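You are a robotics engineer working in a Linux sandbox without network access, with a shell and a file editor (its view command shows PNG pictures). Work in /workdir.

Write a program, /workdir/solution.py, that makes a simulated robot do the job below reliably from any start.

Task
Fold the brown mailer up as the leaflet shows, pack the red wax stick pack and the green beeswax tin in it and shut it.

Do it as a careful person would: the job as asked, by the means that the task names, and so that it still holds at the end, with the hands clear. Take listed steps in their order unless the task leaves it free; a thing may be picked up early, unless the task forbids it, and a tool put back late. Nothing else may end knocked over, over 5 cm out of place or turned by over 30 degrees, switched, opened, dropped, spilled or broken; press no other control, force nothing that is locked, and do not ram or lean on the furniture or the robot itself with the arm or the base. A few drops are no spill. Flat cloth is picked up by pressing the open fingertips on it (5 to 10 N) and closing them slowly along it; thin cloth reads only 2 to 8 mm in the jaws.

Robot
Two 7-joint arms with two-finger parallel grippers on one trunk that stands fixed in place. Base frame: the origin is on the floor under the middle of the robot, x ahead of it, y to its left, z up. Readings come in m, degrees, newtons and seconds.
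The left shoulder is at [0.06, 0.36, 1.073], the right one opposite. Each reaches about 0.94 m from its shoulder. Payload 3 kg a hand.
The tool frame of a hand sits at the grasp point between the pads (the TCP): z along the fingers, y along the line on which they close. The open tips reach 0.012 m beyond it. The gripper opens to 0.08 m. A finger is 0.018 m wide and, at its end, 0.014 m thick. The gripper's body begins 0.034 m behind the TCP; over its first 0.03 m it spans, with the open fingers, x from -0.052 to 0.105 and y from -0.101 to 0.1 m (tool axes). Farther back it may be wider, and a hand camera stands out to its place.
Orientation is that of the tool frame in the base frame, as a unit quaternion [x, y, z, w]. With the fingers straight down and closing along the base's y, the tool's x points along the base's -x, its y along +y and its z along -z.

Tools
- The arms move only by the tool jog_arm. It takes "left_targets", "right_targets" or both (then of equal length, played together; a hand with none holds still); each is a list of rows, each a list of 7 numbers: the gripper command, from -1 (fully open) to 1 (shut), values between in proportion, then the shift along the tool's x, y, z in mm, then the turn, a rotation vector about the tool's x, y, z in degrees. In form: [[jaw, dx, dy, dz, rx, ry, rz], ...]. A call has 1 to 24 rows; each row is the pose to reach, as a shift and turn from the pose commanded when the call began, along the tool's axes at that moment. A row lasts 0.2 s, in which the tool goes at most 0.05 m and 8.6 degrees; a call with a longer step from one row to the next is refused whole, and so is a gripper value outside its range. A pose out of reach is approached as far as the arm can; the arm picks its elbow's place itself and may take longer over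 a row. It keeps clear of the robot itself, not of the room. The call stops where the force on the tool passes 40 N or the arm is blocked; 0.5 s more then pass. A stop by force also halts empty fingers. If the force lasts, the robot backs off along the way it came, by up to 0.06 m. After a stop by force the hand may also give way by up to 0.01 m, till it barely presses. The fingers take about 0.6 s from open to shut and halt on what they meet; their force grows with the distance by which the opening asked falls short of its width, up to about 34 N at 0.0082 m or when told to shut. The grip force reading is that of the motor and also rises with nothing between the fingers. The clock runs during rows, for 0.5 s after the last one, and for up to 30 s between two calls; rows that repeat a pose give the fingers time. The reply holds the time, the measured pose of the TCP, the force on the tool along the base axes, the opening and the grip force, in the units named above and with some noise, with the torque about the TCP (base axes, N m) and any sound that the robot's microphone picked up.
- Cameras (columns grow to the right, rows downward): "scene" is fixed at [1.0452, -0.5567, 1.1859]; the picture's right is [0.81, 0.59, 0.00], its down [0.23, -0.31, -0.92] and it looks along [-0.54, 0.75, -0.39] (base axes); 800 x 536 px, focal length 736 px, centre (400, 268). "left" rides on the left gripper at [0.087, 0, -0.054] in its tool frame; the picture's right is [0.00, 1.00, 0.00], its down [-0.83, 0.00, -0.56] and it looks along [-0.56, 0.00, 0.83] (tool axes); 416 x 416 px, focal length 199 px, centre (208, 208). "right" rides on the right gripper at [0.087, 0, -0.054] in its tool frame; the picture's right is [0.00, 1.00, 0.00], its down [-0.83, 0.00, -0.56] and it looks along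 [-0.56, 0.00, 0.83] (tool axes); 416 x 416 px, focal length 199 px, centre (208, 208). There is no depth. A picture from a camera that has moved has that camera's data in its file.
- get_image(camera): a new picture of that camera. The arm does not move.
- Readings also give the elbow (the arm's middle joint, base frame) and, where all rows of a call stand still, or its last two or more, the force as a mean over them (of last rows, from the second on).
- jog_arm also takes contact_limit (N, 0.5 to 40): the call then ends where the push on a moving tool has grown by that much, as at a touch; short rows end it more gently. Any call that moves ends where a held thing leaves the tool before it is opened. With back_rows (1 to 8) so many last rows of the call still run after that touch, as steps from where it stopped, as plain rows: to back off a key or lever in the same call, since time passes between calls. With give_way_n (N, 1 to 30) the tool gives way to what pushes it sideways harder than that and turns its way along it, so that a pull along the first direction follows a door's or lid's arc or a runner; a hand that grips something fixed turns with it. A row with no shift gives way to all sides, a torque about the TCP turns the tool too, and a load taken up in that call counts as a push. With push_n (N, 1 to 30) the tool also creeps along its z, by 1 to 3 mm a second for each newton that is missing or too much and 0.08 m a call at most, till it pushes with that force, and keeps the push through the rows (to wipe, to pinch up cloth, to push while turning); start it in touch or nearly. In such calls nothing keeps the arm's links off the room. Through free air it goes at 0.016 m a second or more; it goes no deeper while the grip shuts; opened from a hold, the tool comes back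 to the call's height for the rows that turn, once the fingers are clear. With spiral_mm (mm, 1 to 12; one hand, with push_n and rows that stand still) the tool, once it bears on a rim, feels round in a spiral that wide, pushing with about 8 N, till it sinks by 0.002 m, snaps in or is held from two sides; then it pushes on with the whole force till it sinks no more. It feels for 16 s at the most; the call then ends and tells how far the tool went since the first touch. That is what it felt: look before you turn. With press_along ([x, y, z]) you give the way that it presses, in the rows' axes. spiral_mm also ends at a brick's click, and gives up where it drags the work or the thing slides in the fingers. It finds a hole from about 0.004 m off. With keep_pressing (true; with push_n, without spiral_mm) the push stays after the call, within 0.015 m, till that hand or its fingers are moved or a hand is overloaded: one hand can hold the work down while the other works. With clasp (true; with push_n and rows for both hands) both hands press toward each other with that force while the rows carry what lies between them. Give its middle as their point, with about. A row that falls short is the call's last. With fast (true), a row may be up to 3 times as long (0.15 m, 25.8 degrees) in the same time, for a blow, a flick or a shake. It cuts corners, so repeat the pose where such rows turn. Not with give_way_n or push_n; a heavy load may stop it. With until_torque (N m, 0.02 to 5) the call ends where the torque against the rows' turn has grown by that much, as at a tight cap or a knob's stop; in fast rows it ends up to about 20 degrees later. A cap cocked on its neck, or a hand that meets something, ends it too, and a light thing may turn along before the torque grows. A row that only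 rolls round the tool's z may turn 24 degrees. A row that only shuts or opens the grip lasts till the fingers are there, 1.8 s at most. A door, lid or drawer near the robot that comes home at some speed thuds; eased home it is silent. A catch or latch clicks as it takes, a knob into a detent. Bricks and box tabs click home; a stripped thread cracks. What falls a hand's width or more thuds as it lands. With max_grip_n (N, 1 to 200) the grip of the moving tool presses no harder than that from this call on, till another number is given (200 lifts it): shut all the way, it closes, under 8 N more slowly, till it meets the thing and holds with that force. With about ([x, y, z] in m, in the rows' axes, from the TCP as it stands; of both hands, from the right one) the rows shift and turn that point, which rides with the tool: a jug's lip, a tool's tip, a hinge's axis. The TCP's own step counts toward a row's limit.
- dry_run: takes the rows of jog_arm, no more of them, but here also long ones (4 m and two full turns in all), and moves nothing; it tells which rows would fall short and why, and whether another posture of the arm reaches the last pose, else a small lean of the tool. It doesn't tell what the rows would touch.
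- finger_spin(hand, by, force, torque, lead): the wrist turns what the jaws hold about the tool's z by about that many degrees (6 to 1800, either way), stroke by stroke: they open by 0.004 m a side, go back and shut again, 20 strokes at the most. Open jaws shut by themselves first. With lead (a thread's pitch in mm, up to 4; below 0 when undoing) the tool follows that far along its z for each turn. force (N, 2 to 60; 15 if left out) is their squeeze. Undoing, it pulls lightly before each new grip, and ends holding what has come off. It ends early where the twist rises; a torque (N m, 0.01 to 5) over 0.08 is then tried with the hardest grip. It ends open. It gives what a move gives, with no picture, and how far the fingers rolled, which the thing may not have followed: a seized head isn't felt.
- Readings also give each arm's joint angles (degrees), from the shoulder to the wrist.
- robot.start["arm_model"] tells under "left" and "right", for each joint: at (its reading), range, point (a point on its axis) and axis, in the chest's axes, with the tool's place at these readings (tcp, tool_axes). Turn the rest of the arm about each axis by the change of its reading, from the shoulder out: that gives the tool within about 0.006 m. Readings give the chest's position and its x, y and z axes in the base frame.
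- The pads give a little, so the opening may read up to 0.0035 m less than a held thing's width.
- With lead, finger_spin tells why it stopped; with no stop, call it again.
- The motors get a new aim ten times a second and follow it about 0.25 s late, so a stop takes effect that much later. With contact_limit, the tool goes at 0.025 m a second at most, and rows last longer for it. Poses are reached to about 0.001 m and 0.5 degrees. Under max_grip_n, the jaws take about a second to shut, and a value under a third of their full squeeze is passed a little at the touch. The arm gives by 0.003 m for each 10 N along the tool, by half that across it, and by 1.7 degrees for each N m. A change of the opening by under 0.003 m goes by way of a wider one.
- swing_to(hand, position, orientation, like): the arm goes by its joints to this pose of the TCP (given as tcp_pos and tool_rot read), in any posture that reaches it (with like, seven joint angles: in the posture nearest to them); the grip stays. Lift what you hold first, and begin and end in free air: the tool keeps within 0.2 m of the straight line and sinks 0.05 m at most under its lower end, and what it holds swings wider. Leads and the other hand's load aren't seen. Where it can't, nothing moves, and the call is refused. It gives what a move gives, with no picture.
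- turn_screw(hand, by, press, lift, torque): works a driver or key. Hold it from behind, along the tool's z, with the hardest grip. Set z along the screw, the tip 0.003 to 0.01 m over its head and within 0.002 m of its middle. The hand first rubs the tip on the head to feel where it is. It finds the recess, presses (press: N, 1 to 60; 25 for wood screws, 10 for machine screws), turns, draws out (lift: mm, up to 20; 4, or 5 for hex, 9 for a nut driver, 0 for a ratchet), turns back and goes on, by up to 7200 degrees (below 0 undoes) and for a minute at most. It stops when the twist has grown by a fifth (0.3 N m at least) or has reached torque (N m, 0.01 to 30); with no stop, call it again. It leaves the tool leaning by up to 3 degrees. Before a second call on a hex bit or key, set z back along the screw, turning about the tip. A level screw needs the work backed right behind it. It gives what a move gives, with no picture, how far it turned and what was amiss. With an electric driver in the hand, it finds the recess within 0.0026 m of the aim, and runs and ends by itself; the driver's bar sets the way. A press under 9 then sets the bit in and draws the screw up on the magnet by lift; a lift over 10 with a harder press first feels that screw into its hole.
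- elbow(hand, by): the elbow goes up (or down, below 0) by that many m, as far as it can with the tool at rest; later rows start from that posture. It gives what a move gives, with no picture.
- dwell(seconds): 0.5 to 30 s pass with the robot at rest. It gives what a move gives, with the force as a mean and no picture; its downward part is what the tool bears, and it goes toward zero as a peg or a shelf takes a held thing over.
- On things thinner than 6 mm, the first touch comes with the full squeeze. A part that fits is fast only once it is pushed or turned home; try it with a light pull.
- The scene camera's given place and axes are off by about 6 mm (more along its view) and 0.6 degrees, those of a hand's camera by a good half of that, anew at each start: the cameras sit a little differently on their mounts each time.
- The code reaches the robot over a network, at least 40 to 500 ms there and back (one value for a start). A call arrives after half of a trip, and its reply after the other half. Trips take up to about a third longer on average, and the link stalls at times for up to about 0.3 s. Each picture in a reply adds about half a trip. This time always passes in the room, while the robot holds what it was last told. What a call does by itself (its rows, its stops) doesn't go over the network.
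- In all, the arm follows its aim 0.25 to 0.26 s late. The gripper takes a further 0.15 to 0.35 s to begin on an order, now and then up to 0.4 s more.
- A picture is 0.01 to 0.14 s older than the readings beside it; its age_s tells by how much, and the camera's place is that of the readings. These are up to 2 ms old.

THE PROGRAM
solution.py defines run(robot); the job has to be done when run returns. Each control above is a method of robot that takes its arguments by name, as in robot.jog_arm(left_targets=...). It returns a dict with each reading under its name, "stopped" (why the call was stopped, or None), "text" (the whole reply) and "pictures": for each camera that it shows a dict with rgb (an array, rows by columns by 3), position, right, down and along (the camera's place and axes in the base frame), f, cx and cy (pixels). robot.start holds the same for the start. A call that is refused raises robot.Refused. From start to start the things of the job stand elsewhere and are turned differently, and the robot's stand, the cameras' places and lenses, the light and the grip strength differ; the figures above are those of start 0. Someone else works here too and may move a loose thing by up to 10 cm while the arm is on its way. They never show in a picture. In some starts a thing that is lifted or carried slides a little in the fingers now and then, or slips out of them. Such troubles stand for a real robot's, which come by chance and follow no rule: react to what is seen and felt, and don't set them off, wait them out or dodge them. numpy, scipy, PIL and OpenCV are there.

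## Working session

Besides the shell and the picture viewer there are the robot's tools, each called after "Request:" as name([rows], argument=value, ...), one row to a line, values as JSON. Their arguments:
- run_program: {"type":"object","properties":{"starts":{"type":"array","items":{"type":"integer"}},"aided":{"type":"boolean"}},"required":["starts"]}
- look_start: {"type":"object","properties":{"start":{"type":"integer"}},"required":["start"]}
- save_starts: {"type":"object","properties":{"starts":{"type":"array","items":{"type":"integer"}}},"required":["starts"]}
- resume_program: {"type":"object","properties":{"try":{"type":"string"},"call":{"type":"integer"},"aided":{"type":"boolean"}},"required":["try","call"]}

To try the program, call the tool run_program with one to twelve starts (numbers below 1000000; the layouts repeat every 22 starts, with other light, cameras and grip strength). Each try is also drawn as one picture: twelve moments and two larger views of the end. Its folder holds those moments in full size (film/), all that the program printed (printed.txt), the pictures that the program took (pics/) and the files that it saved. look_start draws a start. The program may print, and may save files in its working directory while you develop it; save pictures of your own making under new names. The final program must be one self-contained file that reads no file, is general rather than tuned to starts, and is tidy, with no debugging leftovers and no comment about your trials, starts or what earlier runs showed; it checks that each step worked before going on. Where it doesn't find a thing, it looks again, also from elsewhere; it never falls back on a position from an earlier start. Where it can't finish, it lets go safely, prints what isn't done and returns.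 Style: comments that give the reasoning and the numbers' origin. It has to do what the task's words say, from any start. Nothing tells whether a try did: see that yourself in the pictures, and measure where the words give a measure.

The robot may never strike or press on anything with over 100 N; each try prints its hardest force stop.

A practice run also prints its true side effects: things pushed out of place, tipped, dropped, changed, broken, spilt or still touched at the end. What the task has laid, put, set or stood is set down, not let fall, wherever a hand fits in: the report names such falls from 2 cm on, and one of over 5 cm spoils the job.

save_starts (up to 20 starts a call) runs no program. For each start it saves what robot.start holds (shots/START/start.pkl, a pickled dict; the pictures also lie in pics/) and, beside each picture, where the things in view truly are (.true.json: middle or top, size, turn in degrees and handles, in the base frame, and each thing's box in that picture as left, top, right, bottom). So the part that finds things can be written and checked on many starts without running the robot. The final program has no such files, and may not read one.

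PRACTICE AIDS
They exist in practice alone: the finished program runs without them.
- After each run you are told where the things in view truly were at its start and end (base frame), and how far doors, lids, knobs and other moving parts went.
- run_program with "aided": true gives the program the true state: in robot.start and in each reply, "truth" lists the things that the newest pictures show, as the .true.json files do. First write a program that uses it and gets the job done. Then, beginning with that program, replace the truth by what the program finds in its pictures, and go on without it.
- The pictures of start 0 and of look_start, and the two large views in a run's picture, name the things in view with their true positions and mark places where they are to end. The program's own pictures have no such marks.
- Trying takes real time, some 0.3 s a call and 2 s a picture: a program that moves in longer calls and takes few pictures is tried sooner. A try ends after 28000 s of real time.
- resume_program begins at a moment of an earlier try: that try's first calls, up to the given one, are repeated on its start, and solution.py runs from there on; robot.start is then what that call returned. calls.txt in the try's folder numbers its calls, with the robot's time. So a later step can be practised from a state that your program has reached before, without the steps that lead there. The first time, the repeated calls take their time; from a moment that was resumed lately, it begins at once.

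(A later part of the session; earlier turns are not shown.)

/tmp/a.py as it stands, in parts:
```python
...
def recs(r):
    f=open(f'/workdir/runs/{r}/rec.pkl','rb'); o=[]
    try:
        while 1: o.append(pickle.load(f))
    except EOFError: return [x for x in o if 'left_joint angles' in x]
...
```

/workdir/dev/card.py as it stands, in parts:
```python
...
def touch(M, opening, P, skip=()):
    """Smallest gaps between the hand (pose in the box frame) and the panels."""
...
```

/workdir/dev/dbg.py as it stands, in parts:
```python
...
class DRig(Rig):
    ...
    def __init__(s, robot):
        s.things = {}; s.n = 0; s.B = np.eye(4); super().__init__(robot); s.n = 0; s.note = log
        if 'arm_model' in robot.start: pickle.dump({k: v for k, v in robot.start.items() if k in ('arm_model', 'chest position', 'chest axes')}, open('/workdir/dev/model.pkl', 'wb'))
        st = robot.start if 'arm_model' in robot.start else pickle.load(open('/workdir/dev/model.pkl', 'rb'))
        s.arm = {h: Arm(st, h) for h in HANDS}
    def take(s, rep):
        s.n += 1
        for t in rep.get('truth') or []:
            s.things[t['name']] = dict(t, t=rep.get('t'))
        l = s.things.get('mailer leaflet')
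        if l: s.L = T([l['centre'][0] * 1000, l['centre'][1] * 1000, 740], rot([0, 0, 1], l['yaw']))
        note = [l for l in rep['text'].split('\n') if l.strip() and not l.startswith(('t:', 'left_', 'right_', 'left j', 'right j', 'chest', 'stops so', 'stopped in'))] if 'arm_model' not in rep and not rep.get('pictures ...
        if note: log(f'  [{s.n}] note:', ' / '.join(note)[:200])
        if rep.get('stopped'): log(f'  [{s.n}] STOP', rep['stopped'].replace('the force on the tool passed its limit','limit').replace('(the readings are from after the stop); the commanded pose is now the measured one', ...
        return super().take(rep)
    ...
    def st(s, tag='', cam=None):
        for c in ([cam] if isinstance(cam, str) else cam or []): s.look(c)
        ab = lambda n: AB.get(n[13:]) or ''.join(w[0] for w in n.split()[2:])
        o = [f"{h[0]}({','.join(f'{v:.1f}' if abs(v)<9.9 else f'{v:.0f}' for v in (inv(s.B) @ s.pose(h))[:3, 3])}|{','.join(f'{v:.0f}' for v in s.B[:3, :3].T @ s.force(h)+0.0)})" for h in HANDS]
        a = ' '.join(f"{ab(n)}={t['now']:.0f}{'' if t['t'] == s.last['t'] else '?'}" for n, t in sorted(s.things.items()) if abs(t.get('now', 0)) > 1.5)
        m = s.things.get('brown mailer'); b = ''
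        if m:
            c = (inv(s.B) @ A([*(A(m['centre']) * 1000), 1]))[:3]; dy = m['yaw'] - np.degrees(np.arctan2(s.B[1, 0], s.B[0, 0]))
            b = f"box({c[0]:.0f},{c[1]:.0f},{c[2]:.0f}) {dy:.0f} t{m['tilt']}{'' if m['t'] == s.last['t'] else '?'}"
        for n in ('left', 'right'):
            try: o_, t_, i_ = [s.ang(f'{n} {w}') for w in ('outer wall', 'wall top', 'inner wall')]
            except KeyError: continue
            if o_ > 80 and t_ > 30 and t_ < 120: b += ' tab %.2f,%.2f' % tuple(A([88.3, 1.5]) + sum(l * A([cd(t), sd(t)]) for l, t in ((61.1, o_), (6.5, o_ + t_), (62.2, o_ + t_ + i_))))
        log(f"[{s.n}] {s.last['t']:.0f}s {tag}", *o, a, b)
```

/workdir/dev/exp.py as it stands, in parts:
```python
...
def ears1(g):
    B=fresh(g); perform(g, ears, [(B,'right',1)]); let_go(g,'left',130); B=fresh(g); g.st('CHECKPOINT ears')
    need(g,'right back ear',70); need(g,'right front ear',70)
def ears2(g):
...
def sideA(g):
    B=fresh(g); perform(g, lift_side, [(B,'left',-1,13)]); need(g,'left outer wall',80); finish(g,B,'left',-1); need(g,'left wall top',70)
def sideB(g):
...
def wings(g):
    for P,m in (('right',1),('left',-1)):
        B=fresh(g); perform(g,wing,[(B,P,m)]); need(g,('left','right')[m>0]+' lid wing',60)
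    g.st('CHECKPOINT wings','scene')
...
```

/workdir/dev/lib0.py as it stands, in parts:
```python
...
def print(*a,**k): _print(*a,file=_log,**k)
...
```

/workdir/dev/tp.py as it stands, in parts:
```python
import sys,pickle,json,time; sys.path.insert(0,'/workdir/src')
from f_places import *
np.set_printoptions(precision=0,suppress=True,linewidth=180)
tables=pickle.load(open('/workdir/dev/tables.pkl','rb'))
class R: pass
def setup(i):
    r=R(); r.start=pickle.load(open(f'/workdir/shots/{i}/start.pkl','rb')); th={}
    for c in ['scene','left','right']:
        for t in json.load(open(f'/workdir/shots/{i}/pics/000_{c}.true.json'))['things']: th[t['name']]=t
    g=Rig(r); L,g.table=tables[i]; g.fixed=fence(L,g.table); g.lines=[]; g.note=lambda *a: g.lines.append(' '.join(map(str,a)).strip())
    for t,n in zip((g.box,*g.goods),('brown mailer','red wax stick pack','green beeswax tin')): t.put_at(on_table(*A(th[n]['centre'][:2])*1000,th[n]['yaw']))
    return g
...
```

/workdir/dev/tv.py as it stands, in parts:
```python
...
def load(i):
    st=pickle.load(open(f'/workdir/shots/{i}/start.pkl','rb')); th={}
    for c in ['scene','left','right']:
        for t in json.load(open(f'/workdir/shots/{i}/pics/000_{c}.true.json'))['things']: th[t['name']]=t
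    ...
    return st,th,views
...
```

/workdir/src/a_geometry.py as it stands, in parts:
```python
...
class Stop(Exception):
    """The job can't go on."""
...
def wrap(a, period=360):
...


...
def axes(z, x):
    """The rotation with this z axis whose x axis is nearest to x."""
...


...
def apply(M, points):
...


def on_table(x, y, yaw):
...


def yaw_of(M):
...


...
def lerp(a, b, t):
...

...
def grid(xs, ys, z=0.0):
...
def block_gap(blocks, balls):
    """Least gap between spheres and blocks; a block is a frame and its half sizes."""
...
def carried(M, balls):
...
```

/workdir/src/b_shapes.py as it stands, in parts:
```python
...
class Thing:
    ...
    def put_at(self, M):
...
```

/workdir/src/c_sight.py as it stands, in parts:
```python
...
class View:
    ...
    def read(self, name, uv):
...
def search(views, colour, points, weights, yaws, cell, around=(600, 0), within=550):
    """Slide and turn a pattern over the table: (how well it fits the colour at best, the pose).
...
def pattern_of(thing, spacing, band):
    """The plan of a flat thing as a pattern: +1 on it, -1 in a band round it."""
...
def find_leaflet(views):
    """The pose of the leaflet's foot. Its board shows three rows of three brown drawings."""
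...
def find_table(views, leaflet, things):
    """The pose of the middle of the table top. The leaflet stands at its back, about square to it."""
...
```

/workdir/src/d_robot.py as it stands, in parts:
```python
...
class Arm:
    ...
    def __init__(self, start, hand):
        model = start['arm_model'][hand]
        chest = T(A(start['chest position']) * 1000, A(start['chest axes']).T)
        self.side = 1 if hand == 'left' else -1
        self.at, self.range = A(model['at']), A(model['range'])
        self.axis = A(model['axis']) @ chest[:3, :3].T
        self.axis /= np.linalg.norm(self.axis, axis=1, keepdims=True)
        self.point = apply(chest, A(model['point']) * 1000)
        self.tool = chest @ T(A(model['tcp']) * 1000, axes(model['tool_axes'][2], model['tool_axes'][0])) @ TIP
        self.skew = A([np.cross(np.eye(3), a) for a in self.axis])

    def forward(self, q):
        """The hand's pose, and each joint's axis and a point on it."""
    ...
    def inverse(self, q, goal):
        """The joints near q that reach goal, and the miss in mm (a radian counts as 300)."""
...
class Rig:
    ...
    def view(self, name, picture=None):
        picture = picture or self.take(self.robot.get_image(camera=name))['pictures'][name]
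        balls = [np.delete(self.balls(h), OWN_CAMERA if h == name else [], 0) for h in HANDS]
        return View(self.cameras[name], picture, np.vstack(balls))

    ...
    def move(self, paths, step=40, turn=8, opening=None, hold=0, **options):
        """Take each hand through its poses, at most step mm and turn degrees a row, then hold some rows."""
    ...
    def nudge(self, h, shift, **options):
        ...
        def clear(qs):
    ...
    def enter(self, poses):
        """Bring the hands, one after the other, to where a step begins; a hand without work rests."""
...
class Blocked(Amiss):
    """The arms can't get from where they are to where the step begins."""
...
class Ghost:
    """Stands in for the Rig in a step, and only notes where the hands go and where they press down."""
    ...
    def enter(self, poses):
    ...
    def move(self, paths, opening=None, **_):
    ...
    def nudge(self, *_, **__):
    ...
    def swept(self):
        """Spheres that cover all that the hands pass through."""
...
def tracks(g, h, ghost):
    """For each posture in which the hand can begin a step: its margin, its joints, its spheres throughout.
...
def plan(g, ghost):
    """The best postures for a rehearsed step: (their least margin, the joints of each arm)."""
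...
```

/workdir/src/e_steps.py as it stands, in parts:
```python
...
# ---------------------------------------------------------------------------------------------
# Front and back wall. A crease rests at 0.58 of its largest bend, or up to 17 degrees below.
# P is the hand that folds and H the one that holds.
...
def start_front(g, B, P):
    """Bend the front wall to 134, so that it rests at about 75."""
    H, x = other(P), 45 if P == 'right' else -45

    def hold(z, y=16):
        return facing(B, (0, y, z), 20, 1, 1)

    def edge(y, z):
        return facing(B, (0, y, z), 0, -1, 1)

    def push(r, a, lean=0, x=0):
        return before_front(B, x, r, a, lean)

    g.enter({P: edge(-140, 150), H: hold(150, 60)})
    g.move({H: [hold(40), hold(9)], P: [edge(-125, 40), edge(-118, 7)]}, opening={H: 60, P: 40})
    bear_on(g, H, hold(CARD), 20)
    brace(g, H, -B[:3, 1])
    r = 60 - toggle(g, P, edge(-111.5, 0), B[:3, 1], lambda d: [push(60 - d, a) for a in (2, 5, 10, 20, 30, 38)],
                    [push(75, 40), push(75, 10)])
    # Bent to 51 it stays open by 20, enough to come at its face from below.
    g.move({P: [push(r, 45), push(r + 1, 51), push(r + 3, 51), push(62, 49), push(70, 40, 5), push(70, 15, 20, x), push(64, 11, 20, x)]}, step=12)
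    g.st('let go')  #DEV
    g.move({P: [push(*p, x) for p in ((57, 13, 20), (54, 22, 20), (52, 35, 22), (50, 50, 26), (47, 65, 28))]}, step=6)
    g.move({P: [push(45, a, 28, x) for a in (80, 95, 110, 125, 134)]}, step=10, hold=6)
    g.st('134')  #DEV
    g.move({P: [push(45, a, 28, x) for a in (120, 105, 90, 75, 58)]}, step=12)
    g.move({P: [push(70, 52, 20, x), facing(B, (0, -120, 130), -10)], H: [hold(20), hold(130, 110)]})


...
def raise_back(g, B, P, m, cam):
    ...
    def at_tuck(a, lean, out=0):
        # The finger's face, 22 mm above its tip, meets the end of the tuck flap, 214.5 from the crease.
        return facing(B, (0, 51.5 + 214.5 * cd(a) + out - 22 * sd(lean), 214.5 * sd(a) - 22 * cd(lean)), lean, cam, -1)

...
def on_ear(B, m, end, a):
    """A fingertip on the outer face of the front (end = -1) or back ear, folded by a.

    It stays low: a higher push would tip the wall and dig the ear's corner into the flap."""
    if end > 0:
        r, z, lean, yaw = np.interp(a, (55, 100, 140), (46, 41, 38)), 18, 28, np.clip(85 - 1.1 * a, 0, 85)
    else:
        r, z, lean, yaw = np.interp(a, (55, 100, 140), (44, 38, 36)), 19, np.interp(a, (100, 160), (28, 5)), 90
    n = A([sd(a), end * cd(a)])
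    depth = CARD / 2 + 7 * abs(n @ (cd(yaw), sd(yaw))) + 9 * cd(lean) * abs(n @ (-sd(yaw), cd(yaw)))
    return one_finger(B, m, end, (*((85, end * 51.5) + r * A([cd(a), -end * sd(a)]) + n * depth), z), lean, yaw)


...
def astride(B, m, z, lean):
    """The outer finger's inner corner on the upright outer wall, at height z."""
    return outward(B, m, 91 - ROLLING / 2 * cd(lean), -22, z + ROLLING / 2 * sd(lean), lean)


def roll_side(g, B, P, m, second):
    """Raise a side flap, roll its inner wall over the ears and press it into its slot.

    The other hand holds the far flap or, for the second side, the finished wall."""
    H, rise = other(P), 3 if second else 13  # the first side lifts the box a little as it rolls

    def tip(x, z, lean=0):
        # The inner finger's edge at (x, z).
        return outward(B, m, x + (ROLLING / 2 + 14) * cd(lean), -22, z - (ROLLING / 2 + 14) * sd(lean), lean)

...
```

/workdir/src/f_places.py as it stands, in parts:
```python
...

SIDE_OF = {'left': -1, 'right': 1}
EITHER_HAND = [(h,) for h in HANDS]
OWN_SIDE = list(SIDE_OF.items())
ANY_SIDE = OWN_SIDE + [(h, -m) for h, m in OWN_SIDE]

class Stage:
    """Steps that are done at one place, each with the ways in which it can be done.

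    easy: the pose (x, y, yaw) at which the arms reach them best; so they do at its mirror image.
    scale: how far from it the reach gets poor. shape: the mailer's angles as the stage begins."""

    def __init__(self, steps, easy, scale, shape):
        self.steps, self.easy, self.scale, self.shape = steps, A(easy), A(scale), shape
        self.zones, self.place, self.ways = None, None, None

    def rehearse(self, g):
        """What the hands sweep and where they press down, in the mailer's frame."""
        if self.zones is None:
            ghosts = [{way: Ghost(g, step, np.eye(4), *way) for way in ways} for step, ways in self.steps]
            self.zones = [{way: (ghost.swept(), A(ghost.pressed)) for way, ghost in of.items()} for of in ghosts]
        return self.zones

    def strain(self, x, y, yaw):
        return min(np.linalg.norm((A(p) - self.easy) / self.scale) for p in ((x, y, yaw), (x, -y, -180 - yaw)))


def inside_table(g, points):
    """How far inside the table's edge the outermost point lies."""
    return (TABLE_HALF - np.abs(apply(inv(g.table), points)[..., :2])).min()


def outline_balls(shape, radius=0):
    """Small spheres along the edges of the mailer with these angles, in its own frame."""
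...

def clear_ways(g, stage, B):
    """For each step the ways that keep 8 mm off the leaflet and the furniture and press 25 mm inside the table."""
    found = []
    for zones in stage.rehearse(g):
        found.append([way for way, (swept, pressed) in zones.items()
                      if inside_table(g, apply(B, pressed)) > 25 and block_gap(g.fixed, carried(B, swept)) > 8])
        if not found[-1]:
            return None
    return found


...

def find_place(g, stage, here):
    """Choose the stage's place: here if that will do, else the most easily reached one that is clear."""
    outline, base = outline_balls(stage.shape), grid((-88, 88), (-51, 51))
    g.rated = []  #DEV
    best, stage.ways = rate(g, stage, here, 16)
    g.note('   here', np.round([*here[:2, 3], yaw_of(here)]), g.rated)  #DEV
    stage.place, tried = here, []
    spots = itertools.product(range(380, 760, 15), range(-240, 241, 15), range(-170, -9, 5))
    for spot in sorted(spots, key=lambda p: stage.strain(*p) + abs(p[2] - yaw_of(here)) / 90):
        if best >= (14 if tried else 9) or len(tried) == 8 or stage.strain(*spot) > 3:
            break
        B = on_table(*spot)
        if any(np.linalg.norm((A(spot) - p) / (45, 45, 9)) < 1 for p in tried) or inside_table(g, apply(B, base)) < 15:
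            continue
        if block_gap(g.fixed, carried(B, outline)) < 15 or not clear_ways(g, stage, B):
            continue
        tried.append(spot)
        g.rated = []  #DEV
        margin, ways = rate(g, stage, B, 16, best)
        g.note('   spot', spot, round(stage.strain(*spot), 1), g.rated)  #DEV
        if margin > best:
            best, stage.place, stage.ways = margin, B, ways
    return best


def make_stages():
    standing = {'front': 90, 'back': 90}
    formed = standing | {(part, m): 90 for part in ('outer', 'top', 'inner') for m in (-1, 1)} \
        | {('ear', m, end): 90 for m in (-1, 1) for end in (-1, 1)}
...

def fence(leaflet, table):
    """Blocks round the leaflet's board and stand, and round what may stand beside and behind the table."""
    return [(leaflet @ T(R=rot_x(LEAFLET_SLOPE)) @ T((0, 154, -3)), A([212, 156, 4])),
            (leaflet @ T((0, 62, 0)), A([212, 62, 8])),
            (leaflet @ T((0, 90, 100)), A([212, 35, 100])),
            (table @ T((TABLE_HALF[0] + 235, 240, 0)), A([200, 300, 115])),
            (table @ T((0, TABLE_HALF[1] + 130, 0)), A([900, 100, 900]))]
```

```bash
cd /workdir/src; python3 - <<'E'
s=open('f_places.py').read()
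a=s.index('class Stage:'); b=s.index('def inside_table')
s=s[:a]+'''class Fold:
    """A step with the ways in which it can be done, the angles it should leave, and the least that will do."""

    def __init__(self, name, step, ways, leaves, least):
        self.name, self.step, self.ways, self.leaves, self.least = name, step, ways, leaves, least
        self.zones = {}  # for each way what the hands sweep and where they press down, in the mailer's frame
        self.way = None  # the best one at the place chosen

    def zone(self, g, way):
        if way not in self.zones:
            ghost = Ghost(g, self.step, np.eye(4), *way)
            self.zones[way] = ghost.swept(), A(ghost.pressed)
        return self.zones[way]


class Stage:
    """Folds that are made at one place.

    easy: the pose (x, y, yaw) at which the arms reach them best, as they do at its mirror image.
    scale: how far from it the reach gets poor."""

    def __init__(self, easy, scale, folds):
        self.easy, self.scale, self.folds = A(easy), A(scale), folds
        self.shape, self.place = {}, None

    def strain(self, x, y, yaw):
        return min(np.linalg.norm((A(p) - self.easy) / self.scale) for p in ((x, y, yaw), (x, -y, -180 - yaw)))


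def make_stages():
    """The leaflet's order: front and back wall, ears, side walls, and after the goods wings and lid."""
    def ears(m, a):
        return {('ear', m, end): a for end in (-1, 1)}

    stages = [
        Stage((530, -20, -48), (110, 140, 28), [
            Fold('the front wall', start_front, EITHER_HAND, {'front': 73}, {'front': 60})]),
        Stage((490, -20, -50), (90, 130, 14), [
            Fold('the back wall', start_back, EITHER_HAND, {'tilt': 36, 'back': 0}, {}),
            Fold('the back wall', raise_back, [(h, m, cam) for cam in (1, -1) for h, m in ANY_SIDE], {'tilt': 0, 'back': 64}, {'back': 48}),
            Fold('the back wall', crease_back, ANY_SIDE, {'back': 90}, {'back': 76})]),
        Stage((590, -30, -84), (80, 140, 20), [
            Fold('the front wall', crease_front, OWN_SIDE[::-1], {'front': 90}, {'front': 80}),
            *(Fold(f'the {h} ears', fold_ears, [(h, m)], ears(m, 90) | {'front': 82, 'back': 82}, ears(m, 65)) for h, m in OWN_SIDE[::-1]),
            Fold('the front and back wall', square_walls, OWN_SIDE, {'front': 87, 'back': 87}, {'front': 78, 'back': 80}),
            *(Fold(f'the {h} side wall', roll_side, [(h, m, h == 'right')], {(part, m): 90 for part in ('outer', 'top', 'inner')},
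                   {('outer', m): 80, ('top', m): 70}) for h, m in OWN_SIDE)]),
        Stage((560, -30, -86), (90, 140, 20), [
            *(Fold(f'the {h} wing', fold_wing, [(h, m)], {('wing', m): 100}, {('wing', m): 80}) for h, m in OWN_SIDE[::-1]),
            Fold('the lid', shut_lid, OWN_SIDE[::-1], {'lid': 90, 'tuck': 90}, {'lid': 84, 'tuck': 75})])]
    for before, stage in zip(stages, stages[1:]):
        stage.shape = before.shape | {k: a for fold in before.folds for k, a in fold.leaves.items()}
    return stages


'''+s[b:]
a=s.index('def clear_ways'); b=s.index('def find_place')
s=s[:a]+'''def clear_ways(g, fold, B):
    """The ways that keep 8 mm off the leaflet and the furniture and press 25 mm inside the table's edge."""
    return [way for way in fold.ways for swept, pressed in [fold.zone(g, way)]
            if inside_table(g, apply(B, pressed)) > 25 and block_gap(g.fixed, carried(B, swept)) > 8]


def rate(g, stage, B, beat=-100):
    """The least margin of a stage's folds at B, each made in its best way, and those ways."""
    least, chosen = 99, []
    for fold in stage.folds:
        best = -99, fold.ways[0]
        for way in clear_ways(g, fold, B):
            best = max(best, (plan(g, Ghost(g, fold.step, B, *way))[0], way), key=lambda b: b[0])
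            if best[0] >= AMPLE:
                break
        least = min(least, best[0])
        chosen.append(best[1])
        g.rated.append(round(best[0]))  #DEV
        if least <= beat:
            break
    return least, chosen


'''+s[b:]
a=s.index('def find_place'); b=s.index('def fence(')
s=s[:a]+'''def find_place(g, stage, here):
    """Choose the stage's place: here if that will do, else the most easily reached one that is clear."""
    outline, base = outline_balls(stage.shape), grid((-88, 88), (-51, 51))
    g.rated = []  #DEV
    (best, ways), place, tried = rate(g, stage, here), here, []
    g.note('   here', np.round([*here[:2, 3], yaw_of(here)]), g.rated)  #DEV
    spots = itertools.product(range(380, 760, 15), range(-240, 241, 15), range(-170, -9, 5))
    for spot in sorted(spots, key=lambda p: stage.strain(*p) + abs(p[2] - yaw_of(here)) / 90):
        if best >= 13 or len(tried) == (6 if best > 8 else 14) or stage.strain(*spot) > 3:
            break
        B = on_table(*spot)
        if any(np.linalg.norm((A(spot) - p) / (45, 45, 9)) < 1 for p in tried) or inside_table(g, apply(B, base)) < 15:
            continue
        if block_gap(g.fixed, carried(B, outline)) < 15 or not all(clear_ways(g, fold, B) for fold in stage.folds):
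            continue
        tried.append(spot)
        g.rated = []  #DEV
        margin, its_ways = rate(g, stage, B, best)
        g.note('   spot', spot, round(stage.strain(*spot), 1), g.rated)  #DEV
        if margin > best:
            best, place, ways = margin, B, its_ways
    stage.place = place
    for fold, way in zip(stage.folds, ways):
        fold.way = way
    return best


'''+s[b:]
s=s.replace("SIDE_OF = {'left': -1, 'right': 1}\n","AMPLE = 16  # a margin, as tracks() counts it, beyond which no better way is sought\n").replace("OWN_SIDE = list(SIDE_OF.items())","OWN_SIDE = [('left', -1), ('right', 1)]")
open('f_places.py','w').write(s)
E
cat > g_track.py <<'E'
from f_places import *  #DEV


def observe(g, thing, expect=None):
    raise NotImplementedError


def locate_all(g, views):
    if g.table is None:
        g.box.put_at(search(views, 'brown', *pattern_of(g.box, 6, 24), range(-180, 180, 5), 6)[1])
    fit(g.box, views, dict(x=30, y=30, yaw=10), (30, 20, 14, 9, 6, 4, 4), calibrate=True)
    leaflet = find_leaflet(views)[1]
    g.table = find_table(views, leaflet, [g.box])[1]
    g.fixed = fence(leaflet, g.table)
    g.leaflet = leaflet  #DEV
E
cat > h_job.py <<'E'
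from g_track import *  #DEV


# ---------------------------------------------------------------------------------------------
# The job
# ---------------------------------------------------------------------------------------------

class Moved(Amiss):
    """The thing is no longer where the step was planned for."""


def perform(g, thing, step, ways, avoid=(), arrived=None):
    """Do a step on a thing in the first of its ways that is ample, else in the best; gives that way.

    The step gets the thing's pose, which is corrected by a last look once the hands are there."""
    M = thing.pose
    blocks = g.fixed + [b for t in avoid for b in t.blocks()]

    def look_again():
        observe(g, thing)
        if (gap(M, thing.pose) > A([15, 6])).any():
            raise Moved(f'{thing.name} has moved')
        M[:] = thing.pose
        if arrived:
            arrived()

    def options():
        poor = []
        for way in ways:
            ghost = Ghost(g, step, M, *way)
            if block_gap(blocks, ghost.swept()) > 0:
                option = *plan(g, ghost), way
                if option[0] >= AMPLE:
                    yield option
                elif option[0] > -3:
                    poor.append(option)
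        yield from sorted(poor, key=lambda o: -o[0])

    for margin, g.postures, way in options():
        g.begin(step, M, margin, way)  #DEV
        g.arrived = look_again
        try:
            step(g, M, *way)
            return way
        except Blocked:
            continue
        finally:
            g.arrived = None
    raise Blocked(f'{thing.name} is out of reach')


def go(g, ways):
    """Take the hands to the first set of poses that is within reach and clear."""
    for poses in ways:
        ghost = Ghost(g, lambda ghost: ghost.enter(poses))
        margin, g.postures = plan(g, ghost)
        if margin > 8 and block_gap(g.fixed, ghost.swept()) > 25:
            try:
                g.enter(poses)
                return True
            except Blocked:
                continue
    return False


def retreat(g):
    """Let go of the card and draw both hands back and up out of whatever they touch."""
    for h in HANDS:
        g.cmd[h] = g.cmd[h] if max(gap(g.cmd[h], g.pose(h))) < 14 else g.pose(h)
    low = [h for h in HANDS if g.pose(h)[2, 3] < TABLE + 235]
    for h in sorted(low, key=lambda h: np.linalg.norm(g.force(h))):
        try:
            if g.held is None and 3 < g.width(h) < 25:
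                g.move({h: g.cmd[h]}, opening=30, hold=2)
            F = g.force(h)
            g.nudge(h, F / 2.5 + F / max(np.linalg.norm(F), 2) * 4, step=3)
            g.nudge(h, -25 * g.cmd[h][:3, 2], step=6)
            g.nudge(h, (0, 0, max(20, TABLE + 150 - g.cmd[h][2, 3])), step=20)
        except Amiss:
            continue


def stations(g, azimuth):
    """Pairs of poses from which both hand cameras see the table, turned outward by about azimuth."""
    centre = apply(g.box.pose, (0, 60, 0)) * (1, .5, 1)
    for back, turn in itertools.product((0, 60, 120, 180), (0, -15, 15)):
        way = {h: A([-cd(azimuth + turn), s * sd(azimuth + turn), 0]) for h, s in zip(HANDS, (1, -1))}
        yield {h: T(centre + (-back, 190 * np.sign(d[1]), 250) + (70 * d[0], 0, 0), axes(DOWN, d)) for h, d in way.items()}


def survey(g):
    """Find everything. Seen from hands that are turned differently, the flat blank also calibrates the cameras."""
    views = [g.view(name, picture) for name, picture in g.robot.start['pictures'].items()]
    locate_all(g, views)
    for azimuth in (65, 135):
        if go(g, stations(g, azimuth)):
            views += [g.view(name) for name in g.cameras]
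            g.record('survey')  #DEV
    locate_all(g, views)


def moves_to(g, shape, place):
    """The step that moves a mailer of this shape, and its ways."""
    if shape.get('front', 0) < 40:
        turns = sorted(itertools.product((270, 180, 0, 90), repeat=2), key=lambda t: (t[0] != 270) + (t[1] != 270))
        return slide_blank, [(place, h, t) for t in turns for h in HANDS]
    if shape.get(('outer', -1), 0) < 80:
        return drag_by_front, [(place, h, m, shape['front']) for h in HANDS[::-1] for m in (1, -1)]
    return drag_by_side, [(place, h, m) for h, m in ANY_SIDE if shape.get(('outer', m), 0) >= 80]


def differs(a, b):
    return (gap(a, b) > A([14, 4])).any()


def ground_needed(g, stage, here, shape):
    """Spheres round all that passes low over the table while the mailer is brought to a stage and folded there."""
    outline = outline_balls(shape, 6)
    balls = [carried(lerp(here, stage.place, t), outline) for t in np.linspace(0, 1, 12)]
    if differs(here, stage.place):
        step, ways = moves_to(g, shape, stage.place)
        balls.append(Ghost(g, step, here, *ways[0]).swept())
    if stage is not g.stages[-1]:  # by then the goods are packed
        balls += [carried(stage.place, fold.zone(g, fold.way)[0]) for fold in stage.folds]
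    balls = np.vstack(balls)
    return balls[balls[:, 2] - balls[:, 3] < TABLE + 26]


def turns_for(good):
    """The turns about a good at which a hand can grip it."""
    return (0, 180) if good.colour == 'red' else range(0, 360, 45)


def make_room(g, needed, later):
    """Set the goods aside that lie on the ground needed, if possible off that needed later as well."""
    def gaps(spots, balls):
        return (np.linalg.norm(spots[:, None, :2] - balls[:, :2], axis=2) - balls[:, 3]).min(1)

    for good in sorted(g.goods, key=lambda t: -np.linalg.norm(t.pose[:3, 3] - g.box.pose[:3, 3])):
        mate, = (t for t in g.goods if t is not good)
        for _ in range(3):
            if good['z'] > 0 or block_gap(good.blocks(), needed) > 6:
                break
            radius = np.linalg.norm(good.outline, axis=1).max()
            spots = apply(g.table, grid(*(np.arange(-h + radius + 25, h - radius - 24, 12) for h in TABLE_HALF)).reshape(-1, 3))
            now, then = gaps(spots, needed) - radius, gaps(spots, later) - radius
            apart = np.linalg.norm(spots - mate.pose[:3, 3], axis=1) - radius - np.linalg.norm(mate.outline, axis=1).max()
            behind = A([block_gap(g.fixed, A([*p, radius])) for p in spots])
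            merit = np.minimum(now, 25) + 3 * np.minimum(then, 20) + np.minimum(apart, 50) + np.minimum(behind, 50) \
                - np.linalg.norm(spots - good.pose[:3, 3], axis=1) / 12
            chosen = []
            for i in np.argsort(-merit):
                if now[i] > 8 and apart[i] > 25 and behind[i] > 15 and all(np.linalg.norm(spots[i] - p) > 35 for p in chosen):
                    chosen.append(spots[i])
                    g.note(f'   aside {good.colour} now {now[i]:.0f} then {then[i]:.0f} apart {apart[i]:.0f} behind {behind[i]:.0f}') if len(chosen) == 1 else 0  #DEV
            if not chosen:
                raise Stop(f'there is no room for {good.name}')
            try:
                way = perform(g, good, set_aside, ways_aside(g, good, mate, chosen[:6]), (mate, g.box))
                good.put_at(way[0])
            except Amiss as trouble:
                recover(g, trouble)
            observe(g, good)


def ways_aside(g, good, mate, spots):
    radius = np.linalg.norm(good.outline, axis=1).max()
    for p, twist in itertools.product(spots, (0, 45, -45, 90, -90)):
        path = np.linspace(good.pose[:3, 3], p, 20)
        balls = np.c_[path, np.full(20, radius)]
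        height = 12 if block_gap(mate.blocks(), balls[2:]) > 3 else 26
        if g.box['front'] > 10 and block_gap(g.box.blocks(), balls[2:]) < 5:
            height = 75
        for h, turn in itertools.product(HANDS if p[1] > 0 else HANDS[::-1], turns_for(good)):
            yield on_table(*p[:2], good['yaw'] + twist), good, h, turn, height


def recover(g, trouble):
    print('Trouble:', trouble)
    g.note('TROUBLE', trouble)  #DEV
    if not isinstance(trouble, (Moved, Blocked)):
        retreat(g)
    elif isinstance(trouble, Blocked):
        go(g, [REST])


def prepare(g, stage):
    """Bring the mailer to the stage's place, with the goods out of the way."""
    coming = g.stages[g.stages.index(stage):]
    here = g.box.pose
    for s in coming:
        if s.place is None:
            find_place(g, s, here)
        here = s.place
    for _ in range(4):
        later = [ground_needed(g, b, a.place, b.shape) for a, b in zip(coming, coming[1:])]
        shape = {k: a for k, a in g.box.state.items() if k not in ('x', 'y', 'yaw')}
        needed = ground_needed(g, stage, g.box.pose, shape)
        make_room(g, needed, np.vstack([needed, *later]))
        if not differs(g.box.pose, stage.place) or g.box['tilt'] > 10:
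            return
        try:
            perform(g, g.box, *moves_to(g, shape, stage.place), g.goods)
            g.box.put_at(stage.place)
        except Amiss as trouble:
            recover(g, trouble)
        observe(g, g.box)


def make_fold(g, stage, fold):
    for _ in range(4):
        ways = sorted(fold.ways, key=lambda way: way != fold.way)
        try:
            perform(g, g.box, fold.step, ways, [t for t in g.goods if t['z'] == 0])
            observe(g, g.box, fold.leaves)
        except Amiss as trouble:
            recover(g, trouble)
            observe(g, g.box, dict.fromkeys(fold.leaves))
            if isinstance(trouble, (Moved, Blocked)):
                stage.place = None
                prepare(g, stage)
                continue
        g.st('after', fold.name)  #DEV
        if all(g.box[k] >= a for k, a in fold.least.items()) and g.box['tilt'] + g.box['back'] >= .6 * fold.leaves.get('tilt', -1):
            return
        g.not_done(fold)  #DEV
    raise Stop(f'{fold.name} would not fold')


def is_packed(g, good):
    x, y, _ = apply(inv(g.box.pose), good.pose[:3, 3])
    return abs(x) < 60 and abs(y) < 28


def pack(g, good):
    mate, = (t for t in g.goods if t is not good)
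    for _ in range(5):
        try:
            if g.held is None:
                observe(g, good)
                if is_packed(g, good):
                    good.state['z'] = CARD
                    return
                hands = sorted(HANDS, key=lambda h: (h == 'left') != (good['y'] > -60))
                hands = [h for h in hands if plan(g, Ghost(g, lay_in, g.box.pose, good, h, -1, [0]))[0] > 5]
                _, hand, _ = perform(g, good, pick_up, [(good, h, t) for h in hands for t in turns_for(good)], (mate, g.box))
            shift = [0]
            perform(g, g.box, lay_in, [(good, hand, -1, shift)], arrived=lambda: shift.__setitem__(0, slid(g, good, hand)))
        except Amiss as trouble:
            recover(g, trouble)
    raise Stop(f'{good.name} could not be packed')


def do_job(g, first=0, last=99):
    n = 0  #DEV
    for stage in g.stages:
        for fold in stage.folds:
            n += 1  #DEV
            if not first < n <= last: continue  #DEV
            g.checkpoint(n - 1)  #DEV
            if fold is stage.folds[0]:
                prepare(g, stage)
                if stage is g.stages[-1]:
                    for good in g.goods:
                        pack(g, good)
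            make_fold(g, stage, fold)
    go(g, [REST])
E
cd ../dev; cat > main.py <<'E'
import sys,os,pickle,builtins,time,traceback; sys.path.insert(0,'/workdir/src')
import g_track,h_job
from h_job import *
np.set_printoptions(precision=1,suppress=True,linewidth=200)
_log=open('log.txt','w',buffering=1)
def log(*a): builtins.print(*a,file=_log)
NAMES={'front':'front wall','back':'back wall','lid':'lid','tuck':'tuck flap'}
for m,n in((-1,'left'),(1,'right')):
    NAMES.update({('ear',m,-1):n+' front ear',('ear',m,1):n+' back ear',('wing',m):n+' lid wing',('outer',m):n+' outer wall',('top',m):n+' wall top',('inner',m):n+' inner wall'})
SHORT={k:{'front':'F','back':'B','lid':'lid','tuck':'T'}.get(k) or ''.join(w[0] for w in n.split()) for k,n in NAMES.items()}
TN={'brown':'brown mailer','red':'red wax stick pack','green':'green beeswax tin'}
def true_state(things,colour):
    t=things.get(TN[colour])
    if not t: return {}
    M=on_table(*A(t['centre'][:2])*1000,t['yaw'])
    if colour!='brown': return dict(x=M[0,3],y=M[1,3],yaw=t['yaw'],z=t['centre'][2]*1000-TABLE-t['size'][2]*500,tilt=t['tilt'])
    M=M@T((0,-51.5*(1-cd(t['tilt']))-1.5*sd(t['tilt']),0))
    s=dict(x=M[0,3],y=M[1,3],yaw=t['yaw'],tilt=t['tilt'])
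    s.update({k:things['brown mailer '+n]['now'] for k,n in NAMES.items() if 'brown mailer '+n in things})
    if 'back' in s: s['back']-=s['tilt']
    return s
class DRig(Rig):
    def __init__(s,robot):
        s.n=0; s.things={}; s.B=np.eye(4); s.recs=[]; s.pics={}; s.t0=time.time(); s.strict=True
        model=robot.start if 'arm_model' in robot.start else pickle.load(open('/workdir/dev/model.pkl','rb'))
        for k in ('arm_model','chest position','chest axes'): robot.start.setdefault(k,model[k])
        s.know(robot.start); super().__init__(robot); s.open={h:s.width(h) for h in HANDS}
    def note(s,*a): log(*a)
    def know(s,rep):
        for t in rep.get('truth') or []: s.things[t['name']]=dict(t,t=rep.get('t'))
    def take(s,rep):
        s.n+=1; s.know(rep)
        for c in rep.get('pictures') or {}: s.pics[c]=s.n
        heard=[l for l in rep['text'].split('\n') if 'heard' in l]
        if heard: log(f'  [{s.n}]',*heard)
        if rep.get('stopped'): log(f'  [{s.n}] STOP',rep['stopped'].replace('the force on the tool passed its limit','limit').replace('(the readings are from after the stop); the commanded pose is now the measured one','')[:110])
        return super().take(rep)
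    def begin(s,step,M,margin,way):
        s.B=M; s.step=step.__name__; log(f'[{s.n}] == {step.__name__} m{margin:.0f}',[a for a in way if isinstance(a,(str,int,tuple))],A([*M[:2,3],yaw_of(M)]).round(),f'real {time.time()-s.t0:.0f}')
    def st(s,tag='',*_):
        o=[f"{h[0]}({','.join(f'{v:.1f}' if abs(v)<9.9 else f'{v:.0f}' for v in (inv(s.B)@s.pose(h))[:3,3])}|{','.join(f'{v:.0f}' for v in s.B[:3,:3].T@s.force(h)+0.0)})" for h in HANDS if max(gap(s.pose(h),REST[h]))>9]
        t=true_state(s.things,'brown'); a=''
        if t:
            fresh=lambda k: s.things.get('brown mailer '+NAMES[k],{}).get('t')==s.last['t']
            D=inv(s.B)@on_table(t['x'],t['y'],t['yaw']); a=' '.join(f"{SHORT[k]}={t[k]:.0f}" for k in NAMES if k in t and abs(t[k]-s.__dict__.setdefault('shown',{}).get(k,0))>1.4 and not s.shown.__setitem__(k,t[k]))
            a+=f" box({D[0,3]:.0f},{D[1,3]:.0f},{yaw_of(D):.0f})"+(f" t{t['tilt']}" if t['tilt'] else '')
        log(f"[{s.n}] {s.last['t']:.0f}s {tag}",*o,a)
    def record(s,tag,**more):
        s.recs.append(dict(tag=tag,n=s.n,step=getattr(s,'step',''),pics=dict(s.pics),balls={h:s.balls(h) for h in HANDS},hands={h:s.pose(h) for h in HANDS},things=pickle.loads(pickle.dumps(s.things)),t=s.last['t'],belief={t.colour:dict(t.state) for t in(s.box,*s.goods)},held=s.held and s.held.colour,**more))
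        pickle.dump(s.recs,open('recs.pkl','wb'))
    def checkpoint(s,n):
        log(f'[{s.n}] CHECKPOINT {n}')
        pickle.dump(dict(n=n,table=s.table,fixed=s.fixed,leaflet=s.leaflet,states=[t.state for t in(s.box,*s.goods)],cams=s.cameras,places=[(st.place,[f.way for f in st.folds]) for st in s.stages],cmd=s.cmd,open=s.open),open(f'cp{n}.pkl','wb'))
    def restore(s,path):
        c=pickle.load(open(path,'rb')); s.table,s.fixed,s.leaflet,s.cameras=c['table'],c['fixed'],c['leaflet'],c['cams']; s.open=c['open']
        for t,x in zip((s.box,*s.goods),c['states']): t.state=x
        for st,(p,ways) in zip(s.stages,c['places']):
            st.place=p
            for f,w in zip(st.folds,ways): f.way=w if w in f.ways else f.ways[0]
        return c['n']
    def not_done(s,fold):
        log('NOT DONE',fold.name)
        if s.strict: raise Stop('not done')
def use_truth(g,thing):
    t=true_state(g.things,thing.colour)
    if thing.colour!='brown':
        t.pop('tilt',0); z=t.pop('z',0)
        if t and thing.colour=='green': t['yaw']=thing['yaw']
        elif t: t['yaw']=thing['yaw']+wrap(t['yaw']-thing['yaw'],180)
    thing.state.update(t)
def aided():
    def observe(g,thing,expect=None):
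        for c in g.cameras: g.view(c)
        g.record('observe',what=thing.colour,expect=expect)
        if expect: thing.state.update({k:a for k,a in expect.items() if a is not None})
        use_truth(g,thing)
    real=g_track.locate_all
    def locate_all(g,views):
        real(g,views); t=true_state(g.things,'brown'); log('blank error',A([g.box[k]-t[k] for k in('x','y','yaw')]))
        for t in(g.box,*g.goods): use_truth(g,t)
    def slid(g,good,h):
        t=true_state(g.things,good.colour); p=apply(inv(g.pose(h)),(t['x'],t['y'],TABLE+t['z'])); log('   in hand',p,t['tilt']); return 0
    h_job.observe,h_job.locate_all,h_job.slid=observe,locate_all,slid
def main(robot,resume=None,last=99,truth=True,strict=True):
    if truth: aided()
    g=DRig(robot); g.stages=make_stages(); g.strict=strict
    try:
        first=g.restore(resume) if resume else 0
        if resume: h_job.observe(g,g.box)
        else: g.pics=dict.fromkeys(g.cameras,0); g.record('start'); survey(g)
        do_job(g,first,last); h_job.observe(g,g.box); g.st('END')
    except (Stop,Amiss,robot.Refused) as e: log('GAVE UP',repr(e)[:300]); h_job.observe(g,g.box); g.st('END')
    except Exception: log(traceback.format_exc()); raise
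    log(f'real {time.time()-g.t0:.0f} cpu {time.process_time():.0f}')
E
cat > fake.py <<'E'
"""Kinematic stand-in for the job's planning, offline."""
import sys,os; os.chdir('/tmp'); sys.path.insert(0,'/workdir/dev')
import main,h_job,e_steps
from main import *
import tp
class F(DRig):
    def pose(s,h): return s.cmd[h] if hasattr(s,'cmd') else super().pose(h)
    def joints(s,h): return s.q[h]
    def width(s,h): return s.held.width-1 if s.held else s.open[h] if hasattr(s,'open') else 80
    def force(s,h): return A([0,0,3.])
    def jog(s,rows,**k):
        for h,ps in rows.items():
            for M in ps:
                s.q[h],e=s.arms[h].inverse(s.q[h],M)
                if e>4: s.short=max(s.short,e)
            s.cmd[h]=ps[-1]
    def press(s,*a,**k): pass
    def dwell(s,t): pass
    def st(s,*a): pass
    def record(s,*a,**k): pass
    def checkpoint(s,n): pass
    def take(s,r): pass
    def note(s,*a):
        if verbose or 'TROUBLE' in a[0]: print(*a)
        if 'aside' in a[0]: s.out.append(a[0].split()[1][0]+'('+','.join(a[0].split()[3::2])+')')
        if 'routes' in a[0] and any(r[1]<10 for r in a[1]): s.out.append('!'+str(min(r[1] for r in a[1])))
    def begin(s,step,M,margin,way):
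        s.out.append(''.join(w[:2] for w in step.__name__.split('_'))+f'{margin:.0f}')
        if verbose: print('==',step.__name__,round(margin),[a for a in way if isinstance(a,(str,int,tuple))])
verbose=sys.argv[1]=='v'
e_steps.latch=lambda *a:0
def observe(g,thing,expect=None):
    if expect: thing.state.update({k:a for k,a in expect.items() if a is not None})
    if thing is not g.box and g.out and g.out[-1].startswith('lain') and thing is g.lastheld: thing.put_at(g.box.pose@T((-34 if thing.colour=='red' else 21,0,0)))
    if g.held: g.lastheld=g.held
h_job.observe=observe; h_job.slid=lambda *a:0
for i in map(int,sys.argv[2:]):
    o=tp.setup(i); r=o.robot; r.Refused=KeyError; g=F(r); g.q={h:o.joints(h) for h in HANDS}; g.table,g.fixed,g.box,g.goods=o.table,o.fixed,o.box,o.goods; g.out=[]; g.short=0; g.stages=make_stages(); g.lastheld=None
    def swing(hand,position,like,orientation): g.q[hand]=A(like); g.cmd[hand]=g.arms[hand].forward(A(like))[0]
    r.swing_to=swing; t=time.time()
    try: g.out+=[str(int(go(g,stations(g,a)))) for a in(65,135)]; do_job(g)
    except (Stop,Amiss) as e: g.out.append(repr(e))
    print(i,*g.out,f'short {g.short:.0f} {time.time()-t:.0f}s',flush=True)
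E
export OMP_NUM_THREADS=1 OPENBLAS_NUM_THREADS=1; timeout 500 python3 fake.py q 16 2>&1 | tail -20
```

```text
  File "/workdir/src/h_job.py", line 199, in prepare
    make_room(g, needed, np.vstack([needed, *later]))
    ~~~~~~~~~^^^^^^^^^^^^^^^^^^^^^^^^^^^^^^^^^^^^^^^^
  File "/workdir/src/h_job.py", line 159, in make_room
    way = perform(g, good, set_aside, ways_aside(g, good, mate, chosen[:6]), (mate, g.box))
  File "/workdir/src/h_job.py", line 39, in perform
    for margin, g.postures, way in options():
                                   ~~~~~~~^^
  File "/workdir/src/h_job.py", line 30, in options
    ghost = Ghost(g, step, M, *way)
  File "/workdir/src/d_robot.py", line 333, in __init__
    step(self, *args)
    ~~~~^^^^^^^^^^^^^
  File "/workdir/src/e_steps.py", line 523, in set_aside
    check_grip(g, h)
    ~~~~~~~~~~^^^^^^
  File "/workdir/src/e_steps.py", line 507, in check_grip
    g.st(f'grip {g.width(h):.1f}')  #DEV
                 ^^^^^^^
AttributeError: 'Ghost' object has no attribute 'width'
```

```bash
cd /workdir/dev; sed -i "s/    g.st(f'grip {g.width(h):.1f}')  #DEV/    g.real and g.st(f'grip {g.width(h):.1f}')  #DEV/" ../src/e_steps.py; export OMP_NUM_THREADS=1 OPENBLAS_NUM_THREADS=1; timeout 500 python3 fake.py q 16 2>&1 | tail -8
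```

```text
16 1 1 stfr29 g(78,78,53,46) seas25 r(71,26,402,16) seas26 drbyfr26 stba30 raba16 crba27 drbyfr26 crfr39 foea21 foea19 sqwa50 rosi11 rosi49 piup26 lain26 piup26 lain26 fowi35 fowi13 shli50 short 0 99s
```

```bash
cd /workdir/dev; export OMP_NUM_THREADS=1 OPENBLAS_NUM_THREADS=1; (timeout 550 python3 fake.py q 1 21 17 13 > /tmp/a.txt 2>&1 &) ; timeout 500 python3 -m cProfile -o /tmp/prof fake.py q 0 2>&1 | tail -3; python3 -c "
import pstats; pstats.Stats('/tmp/prof').sort_stats('cumtime').print_stats(28)" | grep -E "src|norm|rot" | awk '{print $1,$2,$4,$6}' | sed 's#/workdir/##'; sleep 200; cat /tmp/a.txt
```

```text
Trouble: the wax stick pack is out of reach
TROUBLE the wax stick pack is out of reach
0 1 1 stfr29 g(44,44,51,82) seas25 r(23,23,393,36) r(23,23,393,36) r(23,23,393,36) drbyfr25 r(27,27,294,58) seas17 stba26 !7 raba25 crba34 drbyfr26 crfr37 foea30 foea17 sqwa50 rosi35 rosi41 Stop('the wax stick pack could not be packed') short 14 142s
1 0.000 140.882 src/h_job.py:254(do_job)
187 0.071 107.139 src/d_robot.py:393(plan)
4 0.001 102.994 src/h_job.py:187(prepare)
561 0.009 102.811 src/d_robot.py:396(<genexpr>)
374 0.749 102.796 src/d_robot.py:369(tracks)
22 0.005 83.480 src/h_job.py:12(perform)
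36 0.011 74.536 src/h_job.py:27(options)
54715 22.945 69.961 src/d_robot.py:50(inverse)
6 0.065 59.360 src/h_job.py:134(make_room)
4 0.029 41.495 src/f_places.py:106(find_place)
220075 28.526 39.121 src/d_robot.py:39(forward)
374 0.218 38.654 src/d_robot.py:92(postures)
6 0.003 33.286 src/f_places.py:89(rate)
2244 1.878 31.134 src/d_robot.py:80(swivel)
1 0.001 22.081 src/h_job.py:235(pack)
35586 2.904 18.687 src/d_robot.py:113(balls)
10 0.000 15.807 src/h_job.py:210(make_fold)
1304 0.079 12.949 src/d_robot.py:64(follow)
24 0.013 8.985 src/d_robot.py:277(enter)
66 0.007 8.792 src/d_robot.py:245(route)
10 2.829 8.310 src/h_job.py:136(gaps)
1 1 1 r(26,26,311,88) seas26 g(103,27,408,28) seas26 slbl50 stfr29 drbyfr25 stba19 raba15 crba50 drbyfr26 crfr37 foea25 foea33 sqwa35 rosi50 rosi50 piup26 lain26 piup26 lain26 fowi50 fowi50 shli50 short 0 93s
```

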